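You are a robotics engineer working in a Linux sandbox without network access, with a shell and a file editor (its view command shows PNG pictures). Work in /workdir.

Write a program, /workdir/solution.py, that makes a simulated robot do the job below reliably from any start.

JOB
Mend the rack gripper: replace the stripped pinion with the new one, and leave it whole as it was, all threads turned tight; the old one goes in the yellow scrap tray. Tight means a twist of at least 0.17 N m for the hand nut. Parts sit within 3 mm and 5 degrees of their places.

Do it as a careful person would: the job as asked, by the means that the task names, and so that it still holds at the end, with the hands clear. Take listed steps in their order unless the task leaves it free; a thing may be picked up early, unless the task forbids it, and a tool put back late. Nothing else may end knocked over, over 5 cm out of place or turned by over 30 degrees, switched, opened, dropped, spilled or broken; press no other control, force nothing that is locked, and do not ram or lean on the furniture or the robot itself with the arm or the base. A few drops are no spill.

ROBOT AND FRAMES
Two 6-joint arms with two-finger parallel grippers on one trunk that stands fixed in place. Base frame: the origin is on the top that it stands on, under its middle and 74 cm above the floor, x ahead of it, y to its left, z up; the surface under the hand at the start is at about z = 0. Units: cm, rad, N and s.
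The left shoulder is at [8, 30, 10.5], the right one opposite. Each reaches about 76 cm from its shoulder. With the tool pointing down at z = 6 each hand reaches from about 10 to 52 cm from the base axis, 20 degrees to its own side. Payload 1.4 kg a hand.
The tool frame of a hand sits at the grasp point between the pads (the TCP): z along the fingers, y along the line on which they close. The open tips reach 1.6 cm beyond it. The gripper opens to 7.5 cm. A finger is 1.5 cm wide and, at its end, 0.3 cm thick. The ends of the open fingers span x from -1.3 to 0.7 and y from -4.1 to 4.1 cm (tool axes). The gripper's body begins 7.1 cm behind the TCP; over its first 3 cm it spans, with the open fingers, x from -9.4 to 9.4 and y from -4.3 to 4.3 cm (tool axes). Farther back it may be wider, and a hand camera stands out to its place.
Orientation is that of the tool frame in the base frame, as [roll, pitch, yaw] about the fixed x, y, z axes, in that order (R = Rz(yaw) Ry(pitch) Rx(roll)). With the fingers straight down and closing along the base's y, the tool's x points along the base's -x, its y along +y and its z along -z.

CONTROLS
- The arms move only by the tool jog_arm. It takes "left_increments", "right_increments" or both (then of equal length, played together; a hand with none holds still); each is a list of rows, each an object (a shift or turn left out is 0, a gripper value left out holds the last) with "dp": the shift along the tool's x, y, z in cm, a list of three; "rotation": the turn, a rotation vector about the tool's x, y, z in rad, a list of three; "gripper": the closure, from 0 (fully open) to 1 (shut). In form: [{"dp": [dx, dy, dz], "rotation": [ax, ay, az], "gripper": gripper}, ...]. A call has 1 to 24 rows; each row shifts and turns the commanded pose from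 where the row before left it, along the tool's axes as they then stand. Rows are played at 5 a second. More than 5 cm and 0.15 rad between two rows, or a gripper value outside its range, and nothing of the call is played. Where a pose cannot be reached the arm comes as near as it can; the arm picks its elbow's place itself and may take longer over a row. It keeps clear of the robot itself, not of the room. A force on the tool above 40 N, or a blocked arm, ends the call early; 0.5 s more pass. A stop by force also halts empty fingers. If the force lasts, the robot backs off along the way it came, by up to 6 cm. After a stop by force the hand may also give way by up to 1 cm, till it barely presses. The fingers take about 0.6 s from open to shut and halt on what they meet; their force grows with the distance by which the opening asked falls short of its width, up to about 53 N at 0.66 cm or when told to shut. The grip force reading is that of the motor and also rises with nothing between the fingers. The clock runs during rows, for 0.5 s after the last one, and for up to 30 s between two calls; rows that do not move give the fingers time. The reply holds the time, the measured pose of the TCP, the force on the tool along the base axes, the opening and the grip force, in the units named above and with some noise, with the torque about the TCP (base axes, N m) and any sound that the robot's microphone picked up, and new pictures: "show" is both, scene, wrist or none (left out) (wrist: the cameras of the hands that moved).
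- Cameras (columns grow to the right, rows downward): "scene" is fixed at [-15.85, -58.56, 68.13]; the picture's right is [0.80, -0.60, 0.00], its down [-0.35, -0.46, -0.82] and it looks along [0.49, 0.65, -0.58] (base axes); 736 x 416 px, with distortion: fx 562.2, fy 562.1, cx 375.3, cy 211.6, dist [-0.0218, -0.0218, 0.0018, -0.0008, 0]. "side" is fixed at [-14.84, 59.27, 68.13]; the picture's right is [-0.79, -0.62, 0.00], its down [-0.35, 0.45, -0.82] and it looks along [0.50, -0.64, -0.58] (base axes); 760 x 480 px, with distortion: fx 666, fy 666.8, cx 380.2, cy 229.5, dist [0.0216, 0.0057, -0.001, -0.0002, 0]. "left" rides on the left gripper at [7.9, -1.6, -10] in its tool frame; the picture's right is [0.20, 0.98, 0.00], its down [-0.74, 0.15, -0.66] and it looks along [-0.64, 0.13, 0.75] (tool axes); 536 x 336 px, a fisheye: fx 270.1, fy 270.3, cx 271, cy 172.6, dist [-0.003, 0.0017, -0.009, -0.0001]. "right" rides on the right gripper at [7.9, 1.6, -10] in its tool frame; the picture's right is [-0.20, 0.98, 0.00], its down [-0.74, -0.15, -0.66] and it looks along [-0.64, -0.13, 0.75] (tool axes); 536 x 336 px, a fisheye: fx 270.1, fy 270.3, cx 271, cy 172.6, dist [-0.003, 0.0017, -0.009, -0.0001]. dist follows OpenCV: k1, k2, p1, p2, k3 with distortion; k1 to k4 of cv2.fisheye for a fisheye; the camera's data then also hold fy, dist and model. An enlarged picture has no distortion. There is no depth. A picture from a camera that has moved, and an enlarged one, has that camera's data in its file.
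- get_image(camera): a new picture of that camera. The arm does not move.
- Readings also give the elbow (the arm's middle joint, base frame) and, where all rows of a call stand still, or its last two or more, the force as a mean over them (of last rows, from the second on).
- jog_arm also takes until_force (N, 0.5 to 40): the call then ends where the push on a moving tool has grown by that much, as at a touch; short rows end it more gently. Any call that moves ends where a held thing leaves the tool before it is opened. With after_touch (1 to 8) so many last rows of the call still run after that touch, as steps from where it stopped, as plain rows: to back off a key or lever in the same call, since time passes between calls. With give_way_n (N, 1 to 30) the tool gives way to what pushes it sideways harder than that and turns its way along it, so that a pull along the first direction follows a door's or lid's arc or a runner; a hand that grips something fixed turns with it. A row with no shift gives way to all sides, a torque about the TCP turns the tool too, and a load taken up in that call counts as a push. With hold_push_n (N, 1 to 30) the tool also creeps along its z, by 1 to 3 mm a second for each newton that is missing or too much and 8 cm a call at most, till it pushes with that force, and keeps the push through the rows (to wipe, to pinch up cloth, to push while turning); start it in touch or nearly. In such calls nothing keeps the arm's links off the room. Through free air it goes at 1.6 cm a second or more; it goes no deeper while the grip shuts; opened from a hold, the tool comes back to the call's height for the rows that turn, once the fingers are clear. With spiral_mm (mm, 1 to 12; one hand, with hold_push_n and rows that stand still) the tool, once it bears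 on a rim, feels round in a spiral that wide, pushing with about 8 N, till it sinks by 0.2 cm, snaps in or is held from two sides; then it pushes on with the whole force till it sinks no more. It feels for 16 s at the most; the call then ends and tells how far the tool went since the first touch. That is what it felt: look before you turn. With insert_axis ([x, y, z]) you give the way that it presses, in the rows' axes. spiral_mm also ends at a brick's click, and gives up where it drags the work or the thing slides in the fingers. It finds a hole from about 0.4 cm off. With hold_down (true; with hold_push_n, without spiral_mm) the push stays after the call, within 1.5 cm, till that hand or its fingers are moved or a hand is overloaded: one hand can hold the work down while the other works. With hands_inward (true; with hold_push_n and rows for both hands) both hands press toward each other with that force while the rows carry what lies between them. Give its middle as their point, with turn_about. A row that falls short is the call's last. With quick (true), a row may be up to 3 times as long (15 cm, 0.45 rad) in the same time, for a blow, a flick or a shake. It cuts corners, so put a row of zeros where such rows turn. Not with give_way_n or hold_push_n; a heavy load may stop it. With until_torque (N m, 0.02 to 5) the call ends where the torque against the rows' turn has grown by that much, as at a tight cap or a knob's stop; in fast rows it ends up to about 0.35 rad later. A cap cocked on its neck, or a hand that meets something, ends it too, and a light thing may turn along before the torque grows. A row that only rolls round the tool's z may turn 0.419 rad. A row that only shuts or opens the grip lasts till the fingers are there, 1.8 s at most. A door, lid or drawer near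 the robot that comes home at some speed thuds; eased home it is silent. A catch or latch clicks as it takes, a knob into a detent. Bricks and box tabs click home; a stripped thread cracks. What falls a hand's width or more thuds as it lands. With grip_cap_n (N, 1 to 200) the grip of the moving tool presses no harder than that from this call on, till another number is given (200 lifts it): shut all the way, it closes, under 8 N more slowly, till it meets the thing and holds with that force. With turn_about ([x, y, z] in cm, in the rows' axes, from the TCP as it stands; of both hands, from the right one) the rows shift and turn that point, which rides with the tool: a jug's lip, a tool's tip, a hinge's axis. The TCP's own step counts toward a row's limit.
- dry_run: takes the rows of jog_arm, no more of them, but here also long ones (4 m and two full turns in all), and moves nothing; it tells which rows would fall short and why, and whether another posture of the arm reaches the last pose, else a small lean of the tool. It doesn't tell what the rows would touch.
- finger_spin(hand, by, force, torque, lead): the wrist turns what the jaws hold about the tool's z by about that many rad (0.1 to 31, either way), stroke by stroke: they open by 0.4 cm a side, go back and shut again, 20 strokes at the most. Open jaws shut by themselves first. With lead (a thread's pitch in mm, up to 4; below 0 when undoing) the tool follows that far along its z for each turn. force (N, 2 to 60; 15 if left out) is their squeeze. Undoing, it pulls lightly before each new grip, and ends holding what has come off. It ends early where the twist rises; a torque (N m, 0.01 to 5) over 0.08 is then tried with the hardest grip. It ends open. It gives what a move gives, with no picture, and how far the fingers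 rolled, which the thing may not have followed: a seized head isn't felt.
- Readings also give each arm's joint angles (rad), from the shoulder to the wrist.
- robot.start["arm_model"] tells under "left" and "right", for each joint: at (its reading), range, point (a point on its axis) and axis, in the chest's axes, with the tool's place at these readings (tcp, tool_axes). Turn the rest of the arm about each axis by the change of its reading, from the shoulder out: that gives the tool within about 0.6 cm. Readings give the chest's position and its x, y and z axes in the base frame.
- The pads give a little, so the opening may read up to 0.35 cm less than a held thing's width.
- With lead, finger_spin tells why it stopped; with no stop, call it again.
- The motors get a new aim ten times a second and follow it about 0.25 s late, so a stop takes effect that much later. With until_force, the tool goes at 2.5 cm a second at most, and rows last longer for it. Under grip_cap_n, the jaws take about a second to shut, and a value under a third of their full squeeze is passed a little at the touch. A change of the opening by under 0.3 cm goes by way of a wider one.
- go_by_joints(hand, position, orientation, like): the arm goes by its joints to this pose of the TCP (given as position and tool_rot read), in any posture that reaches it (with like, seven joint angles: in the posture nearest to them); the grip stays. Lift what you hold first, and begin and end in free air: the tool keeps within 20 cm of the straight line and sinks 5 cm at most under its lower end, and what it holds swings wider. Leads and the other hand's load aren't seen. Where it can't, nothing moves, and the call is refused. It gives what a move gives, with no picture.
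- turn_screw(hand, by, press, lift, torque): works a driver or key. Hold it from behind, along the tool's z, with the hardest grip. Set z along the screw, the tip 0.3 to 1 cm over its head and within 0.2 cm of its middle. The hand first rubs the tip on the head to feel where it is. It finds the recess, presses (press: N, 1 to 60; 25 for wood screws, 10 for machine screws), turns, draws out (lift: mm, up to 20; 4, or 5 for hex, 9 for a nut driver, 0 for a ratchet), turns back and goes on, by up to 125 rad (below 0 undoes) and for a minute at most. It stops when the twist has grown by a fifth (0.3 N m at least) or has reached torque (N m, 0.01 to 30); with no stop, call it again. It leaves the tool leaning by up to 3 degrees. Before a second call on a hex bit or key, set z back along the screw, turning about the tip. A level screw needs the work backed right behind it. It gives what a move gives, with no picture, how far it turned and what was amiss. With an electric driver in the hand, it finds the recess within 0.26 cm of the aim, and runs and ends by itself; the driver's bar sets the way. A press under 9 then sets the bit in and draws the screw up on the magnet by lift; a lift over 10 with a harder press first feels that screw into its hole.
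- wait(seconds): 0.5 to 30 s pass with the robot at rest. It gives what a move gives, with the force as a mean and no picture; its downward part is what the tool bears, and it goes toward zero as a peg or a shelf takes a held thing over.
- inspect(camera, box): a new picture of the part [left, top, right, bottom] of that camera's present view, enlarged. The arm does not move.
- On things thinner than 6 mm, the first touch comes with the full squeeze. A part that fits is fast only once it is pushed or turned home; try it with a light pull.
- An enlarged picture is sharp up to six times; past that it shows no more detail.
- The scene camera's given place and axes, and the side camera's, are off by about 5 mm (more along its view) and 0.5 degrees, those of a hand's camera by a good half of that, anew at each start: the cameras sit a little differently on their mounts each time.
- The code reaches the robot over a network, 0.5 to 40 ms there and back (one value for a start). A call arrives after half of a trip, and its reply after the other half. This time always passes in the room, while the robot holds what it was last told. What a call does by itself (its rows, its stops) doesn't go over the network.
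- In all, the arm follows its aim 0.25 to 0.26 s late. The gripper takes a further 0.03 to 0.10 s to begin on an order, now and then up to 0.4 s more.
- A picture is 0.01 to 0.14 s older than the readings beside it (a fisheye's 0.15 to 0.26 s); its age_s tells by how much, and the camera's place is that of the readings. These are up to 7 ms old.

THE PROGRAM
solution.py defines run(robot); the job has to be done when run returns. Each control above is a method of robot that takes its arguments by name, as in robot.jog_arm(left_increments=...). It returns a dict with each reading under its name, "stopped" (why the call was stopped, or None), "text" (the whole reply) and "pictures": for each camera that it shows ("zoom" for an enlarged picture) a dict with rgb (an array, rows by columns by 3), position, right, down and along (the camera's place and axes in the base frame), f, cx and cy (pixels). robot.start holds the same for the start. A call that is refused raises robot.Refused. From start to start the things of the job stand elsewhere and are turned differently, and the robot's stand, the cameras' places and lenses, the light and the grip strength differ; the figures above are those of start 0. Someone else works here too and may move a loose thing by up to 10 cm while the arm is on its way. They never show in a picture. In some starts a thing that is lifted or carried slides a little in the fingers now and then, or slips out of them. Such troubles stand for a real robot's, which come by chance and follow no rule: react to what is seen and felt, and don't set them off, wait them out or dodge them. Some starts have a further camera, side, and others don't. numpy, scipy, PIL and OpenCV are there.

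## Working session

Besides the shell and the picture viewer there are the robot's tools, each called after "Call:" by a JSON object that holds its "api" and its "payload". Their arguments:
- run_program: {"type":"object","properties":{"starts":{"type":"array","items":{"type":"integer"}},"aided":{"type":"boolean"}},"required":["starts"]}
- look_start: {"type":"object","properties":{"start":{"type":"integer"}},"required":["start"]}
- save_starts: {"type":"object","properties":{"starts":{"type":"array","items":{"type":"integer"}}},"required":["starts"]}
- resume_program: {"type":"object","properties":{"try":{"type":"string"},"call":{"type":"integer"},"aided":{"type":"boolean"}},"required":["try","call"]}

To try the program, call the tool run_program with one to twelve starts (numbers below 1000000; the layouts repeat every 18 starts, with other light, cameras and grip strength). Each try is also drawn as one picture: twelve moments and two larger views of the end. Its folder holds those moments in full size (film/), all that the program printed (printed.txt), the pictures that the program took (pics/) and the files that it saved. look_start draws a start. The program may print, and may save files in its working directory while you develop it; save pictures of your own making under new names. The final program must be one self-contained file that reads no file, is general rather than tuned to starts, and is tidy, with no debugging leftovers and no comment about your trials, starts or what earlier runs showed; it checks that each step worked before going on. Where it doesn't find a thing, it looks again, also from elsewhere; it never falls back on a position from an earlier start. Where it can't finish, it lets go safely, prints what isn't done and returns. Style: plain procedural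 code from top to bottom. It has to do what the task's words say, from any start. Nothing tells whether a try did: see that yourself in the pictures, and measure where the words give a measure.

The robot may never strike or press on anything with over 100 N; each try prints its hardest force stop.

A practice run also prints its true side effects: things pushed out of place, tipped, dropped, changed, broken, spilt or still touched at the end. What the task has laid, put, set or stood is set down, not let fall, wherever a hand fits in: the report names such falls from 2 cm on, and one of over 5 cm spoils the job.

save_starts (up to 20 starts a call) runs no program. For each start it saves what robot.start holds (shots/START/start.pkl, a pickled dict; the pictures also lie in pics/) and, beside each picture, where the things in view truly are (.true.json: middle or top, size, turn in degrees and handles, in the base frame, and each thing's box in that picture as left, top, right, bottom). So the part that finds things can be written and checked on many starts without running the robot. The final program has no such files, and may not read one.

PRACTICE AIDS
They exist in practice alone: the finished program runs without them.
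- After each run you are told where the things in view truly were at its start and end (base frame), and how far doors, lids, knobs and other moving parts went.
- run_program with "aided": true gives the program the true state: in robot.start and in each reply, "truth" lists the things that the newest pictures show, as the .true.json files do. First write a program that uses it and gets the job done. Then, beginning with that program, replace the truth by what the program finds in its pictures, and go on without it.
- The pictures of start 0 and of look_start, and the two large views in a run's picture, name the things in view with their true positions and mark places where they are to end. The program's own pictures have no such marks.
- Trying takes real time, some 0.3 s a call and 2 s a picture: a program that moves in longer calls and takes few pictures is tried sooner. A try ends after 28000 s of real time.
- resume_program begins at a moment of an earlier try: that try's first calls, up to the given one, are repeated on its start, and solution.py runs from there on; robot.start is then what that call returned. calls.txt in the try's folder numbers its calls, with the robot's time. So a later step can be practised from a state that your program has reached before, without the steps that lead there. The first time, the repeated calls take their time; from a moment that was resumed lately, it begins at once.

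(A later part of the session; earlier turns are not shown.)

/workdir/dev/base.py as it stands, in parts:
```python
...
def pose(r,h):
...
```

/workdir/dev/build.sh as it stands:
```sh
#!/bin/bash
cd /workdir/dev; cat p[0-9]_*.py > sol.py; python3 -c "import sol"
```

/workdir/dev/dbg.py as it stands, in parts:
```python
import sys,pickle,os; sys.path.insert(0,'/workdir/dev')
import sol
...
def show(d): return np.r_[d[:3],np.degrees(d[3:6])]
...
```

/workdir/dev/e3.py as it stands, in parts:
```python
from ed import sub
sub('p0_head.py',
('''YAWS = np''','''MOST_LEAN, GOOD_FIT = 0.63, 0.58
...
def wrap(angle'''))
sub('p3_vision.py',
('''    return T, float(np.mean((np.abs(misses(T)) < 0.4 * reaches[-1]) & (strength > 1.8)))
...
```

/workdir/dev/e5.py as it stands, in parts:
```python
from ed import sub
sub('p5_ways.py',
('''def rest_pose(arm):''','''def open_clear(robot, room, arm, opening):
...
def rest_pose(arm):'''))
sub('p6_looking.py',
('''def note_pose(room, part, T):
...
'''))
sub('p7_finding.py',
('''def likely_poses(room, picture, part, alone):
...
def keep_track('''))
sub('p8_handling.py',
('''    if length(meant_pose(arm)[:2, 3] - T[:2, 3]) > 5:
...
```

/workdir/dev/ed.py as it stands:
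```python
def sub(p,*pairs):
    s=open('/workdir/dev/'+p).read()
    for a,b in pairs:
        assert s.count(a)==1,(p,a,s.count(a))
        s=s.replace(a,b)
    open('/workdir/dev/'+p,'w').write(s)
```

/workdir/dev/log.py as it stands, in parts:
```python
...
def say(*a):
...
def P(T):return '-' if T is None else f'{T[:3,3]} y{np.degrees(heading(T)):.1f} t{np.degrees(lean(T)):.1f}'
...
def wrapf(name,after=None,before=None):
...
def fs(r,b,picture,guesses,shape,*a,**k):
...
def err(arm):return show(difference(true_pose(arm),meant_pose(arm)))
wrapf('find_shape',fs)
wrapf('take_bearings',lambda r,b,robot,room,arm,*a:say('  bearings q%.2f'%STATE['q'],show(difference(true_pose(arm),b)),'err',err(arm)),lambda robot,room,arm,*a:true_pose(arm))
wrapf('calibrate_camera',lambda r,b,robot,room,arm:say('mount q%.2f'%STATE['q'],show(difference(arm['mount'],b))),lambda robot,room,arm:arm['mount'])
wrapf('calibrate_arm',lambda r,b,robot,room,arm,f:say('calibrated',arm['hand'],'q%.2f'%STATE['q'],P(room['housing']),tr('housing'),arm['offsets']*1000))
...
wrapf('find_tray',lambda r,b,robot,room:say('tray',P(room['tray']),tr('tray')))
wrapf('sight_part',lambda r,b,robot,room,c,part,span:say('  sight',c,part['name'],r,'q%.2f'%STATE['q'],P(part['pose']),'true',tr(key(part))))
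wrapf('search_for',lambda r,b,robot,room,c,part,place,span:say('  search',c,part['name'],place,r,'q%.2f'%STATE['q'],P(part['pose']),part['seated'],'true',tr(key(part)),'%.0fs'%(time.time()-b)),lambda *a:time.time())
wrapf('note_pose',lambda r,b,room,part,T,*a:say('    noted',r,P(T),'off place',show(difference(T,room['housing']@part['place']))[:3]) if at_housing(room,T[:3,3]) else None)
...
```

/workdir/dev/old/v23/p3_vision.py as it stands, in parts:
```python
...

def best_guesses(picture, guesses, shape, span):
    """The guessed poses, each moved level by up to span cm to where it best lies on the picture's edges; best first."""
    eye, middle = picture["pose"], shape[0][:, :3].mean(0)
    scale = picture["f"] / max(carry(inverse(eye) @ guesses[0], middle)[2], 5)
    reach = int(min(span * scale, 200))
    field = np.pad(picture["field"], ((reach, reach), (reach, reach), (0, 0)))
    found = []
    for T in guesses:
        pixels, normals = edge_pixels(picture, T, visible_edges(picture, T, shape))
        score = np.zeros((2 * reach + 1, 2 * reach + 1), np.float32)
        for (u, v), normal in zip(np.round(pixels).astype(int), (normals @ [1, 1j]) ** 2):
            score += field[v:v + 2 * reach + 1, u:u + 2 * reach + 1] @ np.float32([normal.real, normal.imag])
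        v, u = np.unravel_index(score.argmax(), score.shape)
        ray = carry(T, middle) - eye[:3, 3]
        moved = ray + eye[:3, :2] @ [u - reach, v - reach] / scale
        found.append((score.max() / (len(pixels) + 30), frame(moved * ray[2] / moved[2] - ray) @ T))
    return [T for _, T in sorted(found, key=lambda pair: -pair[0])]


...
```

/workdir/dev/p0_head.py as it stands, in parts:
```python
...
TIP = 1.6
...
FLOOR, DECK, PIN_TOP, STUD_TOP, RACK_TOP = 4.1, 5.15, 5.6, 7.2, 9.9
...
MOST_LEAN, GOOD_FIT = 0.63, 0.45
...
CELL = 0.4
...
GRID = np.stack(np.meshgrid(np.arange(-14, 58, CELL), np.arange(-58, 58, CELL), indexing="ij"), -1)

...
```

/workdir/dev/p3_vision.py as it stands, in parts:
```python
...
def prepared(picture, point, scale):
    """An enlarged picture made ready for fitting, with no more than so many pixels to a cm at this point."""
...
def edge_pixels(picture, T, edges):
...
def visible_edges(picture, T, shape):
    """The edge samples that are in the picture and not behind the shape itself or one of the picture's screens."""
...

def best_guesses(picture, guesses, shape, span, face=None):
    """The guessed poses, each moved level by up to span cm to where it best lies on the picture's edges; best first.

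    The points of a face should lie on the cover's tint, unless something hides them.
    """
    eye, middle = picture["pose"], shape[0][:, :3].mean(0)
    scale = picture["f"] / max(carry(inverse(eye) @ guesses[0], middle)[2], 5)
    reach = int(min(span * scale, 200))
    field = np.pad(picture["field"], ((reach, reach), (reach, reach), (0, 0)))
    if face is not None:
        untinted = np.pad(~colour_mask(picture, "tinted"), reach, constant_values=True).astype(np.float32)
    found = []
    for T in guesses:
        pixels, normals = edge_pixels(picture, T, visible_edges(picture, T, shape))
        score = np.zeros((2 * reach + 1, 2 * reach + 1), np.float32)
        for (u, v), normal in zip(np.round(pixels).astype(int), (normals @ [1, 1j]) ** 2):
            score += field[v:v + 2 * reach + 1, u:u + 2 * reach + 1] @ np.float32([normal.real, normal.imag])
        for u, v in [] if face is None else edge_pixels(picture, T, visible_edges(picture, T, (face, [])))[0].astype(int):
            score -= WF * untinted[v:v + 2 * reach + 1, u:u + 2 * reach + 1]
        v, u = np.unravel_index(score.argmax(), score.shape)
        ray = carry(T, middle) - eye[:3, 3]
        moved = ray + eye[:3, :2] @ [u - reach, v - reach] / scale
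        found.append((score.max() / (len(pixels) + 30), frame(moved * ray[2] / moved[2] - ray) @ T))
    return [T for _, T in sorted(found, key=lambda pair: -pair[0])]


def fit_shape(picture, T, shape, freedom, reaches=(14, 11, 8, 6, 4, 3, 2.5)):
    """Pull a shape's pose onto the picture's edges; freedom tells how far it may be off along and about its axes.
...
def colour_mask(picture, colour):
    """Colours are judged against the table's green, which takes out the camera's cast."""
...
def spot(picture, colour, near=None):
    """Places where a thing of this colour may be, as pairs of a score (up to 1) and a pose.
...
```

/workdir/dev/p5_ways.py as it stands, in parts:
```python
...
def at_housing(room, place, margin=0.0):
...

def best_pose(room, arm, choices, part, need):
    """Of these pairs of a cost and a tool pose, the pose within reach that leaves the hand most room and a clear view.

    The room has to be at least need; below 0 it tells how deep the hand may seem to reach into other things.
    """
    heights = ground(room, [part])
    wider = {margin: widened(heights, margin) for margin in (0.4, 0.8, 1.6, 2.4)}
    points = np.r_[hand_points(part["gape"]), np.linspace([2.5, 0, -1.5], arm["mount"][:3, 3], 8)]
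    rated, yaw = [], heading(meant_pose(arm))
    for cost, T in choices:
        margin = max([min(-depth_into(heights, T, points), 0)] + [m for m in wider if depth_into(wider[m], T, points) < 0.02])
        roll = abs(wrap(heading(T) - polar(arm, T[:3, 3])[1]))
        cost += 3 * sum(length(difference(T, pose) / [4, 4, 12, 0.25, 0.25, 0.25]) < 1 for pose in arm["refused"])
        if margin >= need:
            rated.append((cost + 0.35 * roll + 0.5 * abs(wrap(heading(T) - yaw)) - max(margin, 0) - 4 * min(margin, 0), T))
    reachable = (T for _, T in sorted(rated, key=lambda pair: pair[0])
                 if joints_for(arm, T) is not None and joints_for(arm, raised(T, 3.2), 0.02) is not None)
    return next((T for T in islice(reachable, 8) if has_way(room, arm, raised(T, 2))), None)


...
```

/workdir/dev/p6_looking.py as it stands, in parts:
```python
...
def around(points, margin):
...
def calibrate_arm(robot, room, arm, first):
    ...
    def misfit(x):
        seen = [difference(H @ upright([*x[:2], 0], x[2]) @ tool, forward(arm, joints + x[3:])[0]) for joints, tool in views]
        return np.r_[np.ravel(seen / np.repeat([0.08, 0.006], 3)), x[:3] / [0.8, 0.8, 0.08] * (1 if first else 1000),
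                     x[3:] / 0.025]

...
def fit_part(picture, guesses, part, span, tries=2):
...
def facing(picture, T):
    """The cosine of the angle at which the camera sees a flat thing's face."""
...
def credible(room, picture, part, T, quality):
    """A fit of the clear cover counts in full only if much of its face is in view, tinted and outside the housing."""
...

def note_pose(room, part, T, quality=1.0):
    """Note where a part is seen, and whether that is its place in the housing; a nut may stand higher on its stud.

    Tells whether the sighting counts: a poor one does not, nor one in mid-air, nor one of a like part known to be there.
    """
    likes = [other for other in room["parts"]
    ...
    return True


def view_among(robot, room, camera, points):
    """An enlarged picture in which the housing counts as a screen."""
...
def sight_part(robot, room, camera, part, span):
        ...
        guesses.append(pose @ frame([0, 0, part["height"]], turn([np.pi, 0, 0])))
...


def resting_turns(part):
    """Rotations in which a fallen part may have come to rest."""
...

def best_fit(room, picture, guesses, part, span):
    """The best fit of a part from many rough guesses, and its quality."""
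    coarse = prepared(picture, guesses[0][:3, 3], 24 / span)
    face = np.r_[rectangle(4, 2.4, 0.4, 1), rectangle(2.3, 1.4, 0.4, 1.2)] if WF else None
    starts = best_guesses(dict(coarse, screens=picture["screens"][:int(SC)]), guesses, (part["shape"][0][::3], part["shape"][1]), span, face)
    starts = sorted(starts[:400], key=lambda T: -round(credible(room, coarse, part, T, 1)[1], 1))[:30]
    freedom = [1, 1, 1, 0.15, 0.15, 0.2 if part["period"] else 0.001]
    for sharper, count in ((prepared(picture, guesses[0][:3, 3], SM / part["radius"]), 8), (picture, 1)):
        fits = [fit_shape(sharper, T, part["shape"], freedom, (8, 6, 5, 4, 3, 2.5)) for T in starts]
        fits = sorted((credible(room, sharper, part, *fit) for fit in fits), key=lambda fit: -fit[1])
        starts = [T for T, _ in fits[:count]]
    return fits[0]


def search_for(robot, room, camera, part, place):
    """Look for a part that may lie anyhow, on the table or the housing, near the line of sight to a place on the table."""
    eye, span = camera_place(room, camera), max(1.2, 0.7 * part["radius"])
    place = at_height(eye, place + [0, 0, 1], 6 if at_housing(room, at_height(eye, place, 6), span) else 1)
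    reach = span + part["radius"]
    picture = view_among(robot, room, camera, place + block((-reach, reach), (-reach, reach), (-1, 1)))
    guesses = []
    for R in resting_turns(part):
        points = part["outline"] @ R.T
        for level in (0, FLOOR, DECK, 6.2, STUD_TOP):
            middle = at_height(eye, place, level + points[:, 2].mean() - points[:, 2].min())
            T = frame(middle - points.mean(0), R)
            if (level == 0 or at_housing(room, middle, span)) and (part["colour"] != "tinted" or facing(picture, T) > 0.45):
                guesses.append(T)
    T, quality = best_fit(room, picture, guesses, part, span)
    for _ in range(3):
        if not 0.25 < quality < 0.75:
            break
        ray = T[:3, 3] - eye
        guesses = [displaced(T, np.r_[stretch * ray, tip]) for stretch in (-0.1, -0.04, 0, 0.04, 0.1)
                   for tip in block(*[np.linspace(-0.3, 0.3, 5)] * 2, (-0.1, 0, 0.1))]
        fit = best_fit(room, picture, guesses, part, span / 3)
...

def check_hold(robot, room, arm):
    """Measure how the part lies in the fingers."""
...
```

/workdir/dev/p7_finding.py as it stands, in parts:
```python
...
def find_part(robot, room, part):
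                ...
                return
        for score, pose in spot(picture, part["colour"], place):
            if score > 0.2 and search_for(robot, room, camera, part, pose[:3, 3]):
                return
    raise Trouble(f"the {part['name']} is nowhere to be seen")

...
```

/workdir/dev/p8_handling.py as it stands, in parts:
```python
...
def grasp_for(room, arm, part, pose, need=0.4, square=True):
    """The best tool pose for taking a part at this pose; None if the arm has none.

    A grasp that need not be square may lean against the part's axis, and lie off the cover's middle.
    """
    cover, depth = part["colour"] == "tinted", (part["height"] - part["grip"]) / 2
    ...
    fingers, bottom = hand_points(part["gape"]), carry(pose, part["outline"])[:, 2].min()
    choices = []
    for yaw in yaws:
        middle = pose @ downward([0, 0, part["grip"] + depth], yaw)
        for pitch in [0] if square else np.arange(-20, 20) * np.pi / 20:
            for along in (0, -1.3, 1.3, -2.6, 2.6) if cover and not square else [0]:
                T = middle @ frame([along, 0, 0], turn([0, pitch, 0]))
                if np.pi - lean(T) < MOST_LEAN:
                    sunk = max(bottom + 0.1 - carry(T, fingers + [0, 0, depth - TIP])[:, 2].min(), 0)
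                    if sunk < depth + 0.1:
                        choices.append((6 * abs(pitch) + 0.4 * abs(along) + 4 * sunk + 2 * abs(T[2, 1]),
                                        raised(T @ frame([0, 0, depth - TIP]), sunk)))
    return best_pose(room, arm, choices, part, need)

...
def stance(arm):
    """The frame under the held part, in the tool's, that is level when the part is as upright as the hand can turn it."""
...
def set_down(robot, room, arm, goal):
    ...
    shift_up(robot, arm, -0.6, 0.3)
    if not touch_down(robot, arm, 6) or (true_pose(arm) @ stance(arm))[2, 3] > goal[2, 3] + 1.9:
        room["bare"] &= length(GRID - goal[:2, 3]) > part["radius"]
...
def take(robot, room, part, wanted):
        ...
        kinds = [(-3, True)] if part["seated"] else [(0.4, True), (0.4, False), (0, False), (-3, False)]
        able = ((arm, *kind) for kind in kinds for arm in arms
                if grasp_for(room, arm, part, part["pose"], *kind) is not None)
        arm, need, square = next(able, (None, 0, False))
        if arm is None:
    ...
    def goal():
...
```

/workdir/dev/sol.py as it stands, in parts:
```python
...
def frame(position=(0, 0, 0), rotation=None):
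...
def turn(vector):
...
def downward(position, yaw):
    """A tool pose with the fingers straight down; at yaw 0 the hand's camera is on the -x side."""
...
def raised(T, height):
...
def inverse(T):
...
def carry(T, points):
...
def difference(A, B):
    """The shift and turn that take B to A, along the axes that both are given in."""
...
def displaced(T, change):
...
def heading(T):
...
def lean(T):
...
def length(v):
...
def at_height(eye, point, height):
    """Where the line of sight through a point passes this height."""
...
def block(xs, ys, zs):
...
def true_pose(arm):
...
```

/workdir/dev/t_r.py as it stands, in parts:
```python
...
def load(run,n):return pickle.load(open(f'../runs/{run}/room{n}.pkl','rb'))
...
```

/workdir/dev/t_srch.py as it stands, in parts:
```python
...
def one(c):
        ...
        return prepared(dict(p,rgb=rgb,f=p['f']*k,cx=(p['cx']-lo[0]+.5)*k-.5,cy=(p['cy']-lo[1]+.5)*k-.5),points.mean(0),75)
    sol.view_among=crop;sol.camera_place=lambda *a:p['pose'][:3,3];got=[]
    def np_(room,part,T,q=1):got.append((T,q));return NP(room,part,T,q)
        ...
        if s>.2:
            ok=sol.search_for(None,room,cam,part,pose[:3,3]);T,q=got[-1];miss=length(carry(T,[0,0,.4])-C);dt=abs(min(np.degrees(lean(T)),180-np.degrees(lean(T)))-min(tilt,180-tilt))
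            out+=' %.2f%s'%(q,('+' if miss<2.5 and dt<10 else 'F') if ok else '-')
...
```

```bash
cd /workdir/dev; python3 - <<'E'
import sys; sys.path.insert(0,'/workdir/dev')
from ed import sub
sub('p0_head.py',('import os; WF=float(os.environ.get("WF",0));SC=float(os.environ.get("SC",40));SM=float(os.environ.get("SM",40))\n',''))
sub('p3_vision.py',('''def best_guesses(picture, guesses, shape, span, face=None):
    """The guessed poses, each moved level by up to span cm to where it best lies on the picture's edges; best first.

    The points of a face should lie on the cover's tint, unless something hides them.
    """
''','''def best_guesses(picture, guesses, shape, span):
    """The guessed poses, each moved level by up to span cm to where it best lies on the picture's edges; best first."""
'''),('''    if face is not None:
        untinted = np.pad(~colour_mask(picture, "tinted"), reach, constant_values=True).astype(np.float32)
''',''),('''        for u, v in [] if face is None else edge_pixels(picture, T, visible_edges(picture, T, (face, [])))[0].astype(int):
            score -= WF * untinted[v:v + 2 * reach + 1, u:u + 2 * reach + 1]
''',''))
s=open('p6_looking.py').read()
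a=s.index('def best_fit(');b=s.index('def check_hold')
s=s[:a]+'''def best_fit(room, picture, guesses, part, span):
    """The best fit of a part from many rough guesses, and its quality; ever fewer are tried on ever sharper pictures."""
    edges, solids = part["shape"]
    coarse, finer = (prepared(picture, guesses[0][:3, 3], scale) for scale in (24 / span, 110 / part["radius"]))
    starts = best_guesses(dict(coarse, screens=[]), guesses, (edges[::3], solids), span)[:400]
    fits = [credible(room, coarse, part, T, 1 - rank / 4000) for rank, T in enumerate(starts)]
    freedom = [1, 1, 1, 0.15, 0.15, 0.2 if part["period"] else 0.001]
    for sharper, count in ((finer, 30), (picture, 8)):
        fits = [credible(room, sharper, part, *fit_shape(sharper, T, part["shape"], freedom, (8, 6, 5, 4, 3, 2.5)))
                for T, _ in sorted(fits, key=lambda fit: -fit[1])[:count]]
    return max(fits, key=lambda fit: fit[1])


def search_for(robot, room, camera, part, eye, place):
    """Look for a part that may lie anyhow, on the table or the housing, near the line of sight from eye to a place."""
    span, guesses = max(1.2, 0.7 * part["radius"]), []
    if at_housing(room, at_height(eye, place, 6), span):
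        place = at_height(eye, place, 6)
    picture = view_among(robot, room, camera, around(place + block([0], [0], (-1, 1)), span + part["radius"]))
    for R, level in product(resting_turns(part), (0, FLOOR, DECK, 6.2, STUD_TOP)):
        points = part["outline"] @ R.T
        T = frame(at_height(eye, place, level + points[:, 2].mean() - points[:, 2].min()) - points.mean(0), R)
        if (level == 0 or at_housing(room, T[:3, 3], span)) and (part["colour"] != "tinted" or facing(picture, T) > 0.45):
            guesses.append(T)
    best = best_fit(room, picture, guesses, part, span)
    for _ in range(2):
        T, quality = best
        if 0.25 < quality < 0.75:
            guesses = [displaced(T, np.r_[stretch * (T[:3, 3] - eye), tip]) for stretch in (-0.1, -0.04, 0, 0.04, 0.1)
                       for tip in block(*[np.linspace(-0.3, 0.3, 5)] * 2, (-0.1, 0, 0.1))]
            best = max(best, best_fit(room, picture, guesses, part, span / 3), key=lambda fit: fit[1])
    return note_pose(room, part, *best)


'''+s[b:]
open('p6_looking.py','w').write(s)
sub('p7_finding.py',('''        for score, pose in spot(picture, part["colour"], place):
            if score > 0.2 and search_for(robot, room, camera, part, pose[:3, 3]):
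                return
''','''        for score, pose in spot(picture, part["colour"], place):
            if score > 0.2 and search_for(robot, room, camera, part, picture["pose"][:3, 3], pose[:3, 3] + [0, 0, 1]):
                return
'''))
sub('p8_handling.py',('''    A grasp that need not be square may lean against the part's axis, and lie off the cover's middle.
''','''    A grasp that need not be square may lean against the part's axis; on the cover it may also be off the middle, and
    aslant across its width.
'''),('''    choices = []
    for yaw in yaws:
        middle = pose @ downward([0, 0, part["grip"] + depth], yaw)
        for pitch in [0] if square else np.arange(-20, 20) * np.pi / 20:
            for along in (0, -1.3, 1.3, -2.6, 2.6) if cover and not square else [0]:
                T = middle @ frame([along, 0, 0], turn([0, pitch, 0]))
                if np.pi - lean(T) < MOST_LEAN:
                    sunk = max(bottom + 0.1 - carry(T, fingers + [0, 0, depth - TIP])[:, 2].min(), 0)
                    if sunk < depth + 0.1:
                        choices.append((6 * abs(pitch) + 0.4 * abs(along) + 4 * sunk + 2 * abs(T[2, 1]),
                                        raised(T @ frame([0, 0, depth - TIP]), sunk)))
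''','''    pitches = [0] if square else np.arange(-20, 20) * np.pi / 20
    slants = product((0, -1.3, 1.3, -2.6, 2.6), (0, -0.2, 0.2, -0.38, 0.38)) if cover and not square else [(0, 0)]
    choices = []
    for yaw, pitch, (along, roll) in product(yaws, pitches, slants):
        T = pose @ downward([0, 0, part["grip"] + depth], yaw) @ frame([along, 0, 0], turn([0, pitch, 0]))
        T = T @ frame(rotation=turn([roll, 0, 0])) @ frame([0, 0, depth - TIP + abs(roll) * part["width"] / 2])
        sunk = max(bottom + 0.1 - carry(T, fingers)[:, 2].min(), 0)
        if np.pi - lean(T) < MOST_LEAN and sunk < depth + 0.1:
            cost = 6 * (abs(pitch) + abs(roll)) + 0.4 * abs(along) + 4 * sunk + 2 * abs(T[2, 1])
            choices.append((cost, raised(T, sunk)))
'''),
('(true_pose(arm) @ stance(arm))[2, 3] > goal[2, 3] + 1.9','(true_pose(arm) @ stance(arm))[2, 3] > goal[2, 3] + 3.2'),
('''        able = ((arm, *kind) for kind in kinds for arm in arms
                if grasp_for(room, arm, part, part["pose"], *kind) is not None)
''','''        ways = sorted(product(kinds, arms), key=lambda way: refusals(way[1], part["pose"], [12, 12, 30, 9, 9, 9]) > 1)
        able = ((arm, *kind) for kind, arm in ways if grasp_for(room, arm, part, part["pose"], *kind) is not None)
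'''))
sub('p5_ways.py',('''def best_pose(room''','''def refusals(arm, T, tolerance):
    return sum(length(difference(T, pose) / tolerance) < 1 for pose in arm["refused"])


def best_pose(room'''),('''        cost += 3 * sum(length(difference(T, pose) / [4, 4, 12, 0.25, 0.25, 0.25]) < 1 for pose in arm["refused"])
        if margin >= need:
''','''        cost += 3 * refusals(arm, T, [4, 4, 12, 0.25, 0.25, 0.25])
        beyond_trunk = T[0, 3] < 10 and T[1, 3] * arm["pivots"][0, 1] < 0
        if margin >= need and not beyond_trunk:
'''))
sub('p6_looking.py',('x[:3] / [0.8, 0.8, 0.08]','x[:3] / [1.3, 1.3, 0.08]'))
s=open('t_srch.py').read().replace("sol.camera_place=lambda *a:p['pose'][:3,3];","").replace("sol.search_for(None,room,cam,part,pose[:3,3])","sol.search_for(None,room,cam,part,p['pose'][:3,3],pose[:3,3]+[0,0,1])");open('t_srch.py','w').write(s)
s=open('log.py').read().replace("lambda r,b,robot,room,c,part,place,span:say('  search'","lambda r,b,robot,room,c,part,eye,place:say('  search'")
s=s.replace("wrapf('find_shape',fs)","wrapf('find_shape',fs)\nwrapf('best_fit',lambda r,b,room,picture,guesses,part,span:(fs(r,b,picture,guesses[:1],part['shape']),say('      best_fit q%.2f'%r[1],P(r[0]))))\nwrapf('credible',lambda r,b,*a:STATE.update(cq=r[1]))").replace("say('  sight',c,part['name'],r,'q%.2f'%STATE['q']","say('  sight',c,part['name'],r,'q%.2f c%.2f'%(STATE['q'],STATE['cq'])")
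open('log.py','w').write(s)
E
bash build.sh; cat > t_gr.py <<'E'
from dbg import *
import time
for run,call,c,tip in(('023_start0',120,(0,.5,7.2),(39,0)),('023_start0',120,(0,.5,7.2),(-39,0)),('023_start0',120,(0,-.5,7.2),(39,0)),('023_start17',120,(.2,2.5,6.6),(-23,0)),('023_start7',124,(-3.3,0,6.0),(0,-19)),('023_start0',120,(0,0,7.6),(0,0)),('023_start0',120,(1,0,6.9),(0,20))):
    room=pickle.load(open(f'/workdir/runs/{run}/room{call}.pkl','rb'));p=room['parts'][2];p.update(lost=False,seated=False,pose=room['housing']@frame(c,turn(np.radians([*tip,0])))@frame([0,0,-.4]));out=f'{run} {c} {tip}'
    for kind in[(0.4, True), (0.4, False), (0, False), (-3, False)]:
        for arm in room['arms'].values():
            t=time.time();g=grasp_for(room,arm,p,p['pose'],*kind)
            if g is not None:out+=f"\n   {kind} {arm['hand']} lean {180-np.degrees(lean(g)):.0f} rel {show(difference(inverse(p['pose'])@g,downward([0,0,1.75],round(heading(inverse(p['pose'])@g)/np.pi)*np.pi)))} {time.time()-t:.1f}s"
        if '\n' in out:break
    print(out)
E
python3 t_gr.py
```

```text
023_start0 (0, 0.5, 7.2) (39, 0)
   (0.4, False) left lean 19 rel [ -2.63   0.31  -0.79 -21.73  -8.89  -1.71] 0.3s
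   (0.4, False) right lean 28 rel [  2.6    0.34  -0.33 -11.46   0.    -0.  ] 0.3s
023_start0 (0, 0.5, 7.2) (-39, 0)
   (0.4, False) left lean 28 rel [ 2.6  -0.34 -0.33 11.46 -0.   -0.  ] 0.3s
023_start0 (0, -0.5, 7.2) (39, 0)
   (0.4, False) left lean 19 rel [ -2.63   0.31  -0.79 -21.73  -8.89  -1.71] 0.3s
   (0.4, False) right lean 28 rel [  2.6    0.34  -0.33 -11.46   0.    -0.  ] 0.3s
023_start17 (0.2, 2.5, 6.6) (-23, 0)
   (0.4, False) left lean 23 rel [ 2.6  -0.07  0.17  0.    0.    0.  ] 0.2s
023_start7 (-3.3, 0, 6.0) (0, -19)
   (0.4, True) left lean 19 rel [0. 0. 0. 0. 0. 0.] 0.1s
   (0.4, True) right lean 19 rel [0. 0. 0. 0. 0. 0.] 0.2s
023_start0 (0, 0, 7.6) (0, 0)
   (0.4, True) left lean 0 rel [0. 0. 0. 0. 0. 0.] 0.1s
023_start0 (1, 0, 6.9) (0, 20)
   (0.4, False) left lean 2 rel [  2.21   0.    -0.06   0.   -18.    -0.  ] 0.4s
   (0.4, False) right lean 7 rel [ -0.58   0.    -0.14   0.   -27.     0.  ] 0.5s
```

```bash
cd /workdir/dev; python3 - <<'E'
import sys; sys.path.insert(0,'/workdir/dev')
from ed import sub
s=open('p6_looking.py').read()
a=s.index('def best_fit(');b=s.index('def search_for(');bf=s[a:b];s=s[:a]+s[b:]
ref='''def refined(room, picture, part, best):
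    """A fit that is only fair may have the tilt or the distance wrong, so better ones are sought around it."""
    for _ in range(2):
        T, quality = best
        if 0.25 < quality < 0.75:
            ray = T[:3, 3] - picture["pose"][:3, 3]
            guesses = [displaced(T, np.r_[stretch * ray, tip]) for stretch in (-0.1, -0.04, 0, 0.04, 0.1)
                       for tip in block(*[np.linspace(-0.3, 0.3, 5)] * 2, (-0.1, 0, 0.1))]
            best = max(best, best_fit(room, picture, guesses, part, 0.25 * part["radius"]), key=lambda fit: fit[1])
    return best


'''
s=s.replace('def note_pose(',bf+ref+'def note_pose(')
a=s.index('    best = best_fit(room, picture, guesses, part, span)');b=s.index('def check_hold')
s=s[:a]+'    return note_pose(room, part, *refined(room, picture, part, best_fit(room, picture, guesses, part, span)))\n\n\n'+s[b:]
open('p6_looking.py','w').write(s)
sub('p6_looking.py',('''    return note_pose(room, part, *credible(room, picture, part, *fit_part(picture, guesses, part, span)))
''','''    fit = credible(room, picture, part, *fit_part(picture, guesses, part, span))
    return note_pose(room, part, *(refined(room, picture, part, fit) if 0.1 < lean(pose) < 3 else fit))
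'''))
E
bash build.sh; export OMP_NUM_THREADS=1 OPENBLAS_NUM_THREADS=1; python3 t_srch.py 2; cp drive_drop.py ../solution.py
```

```text
0/130 0.59+, 0/137 0.44-, 17/130 0.77+, 17/135 0.65+, 17/400 0.78+, 17/408 0.63+, 3/135 0.41-, 3/140 0.21-, 5/229 0.68+, 7/131 0.62+, 7/155 0.64+, 7/323 0.61+, 7/336 0.60+, 7/460 0.67+, 7/467 0.46+
hits 12 false 0 of 15 24s each
```

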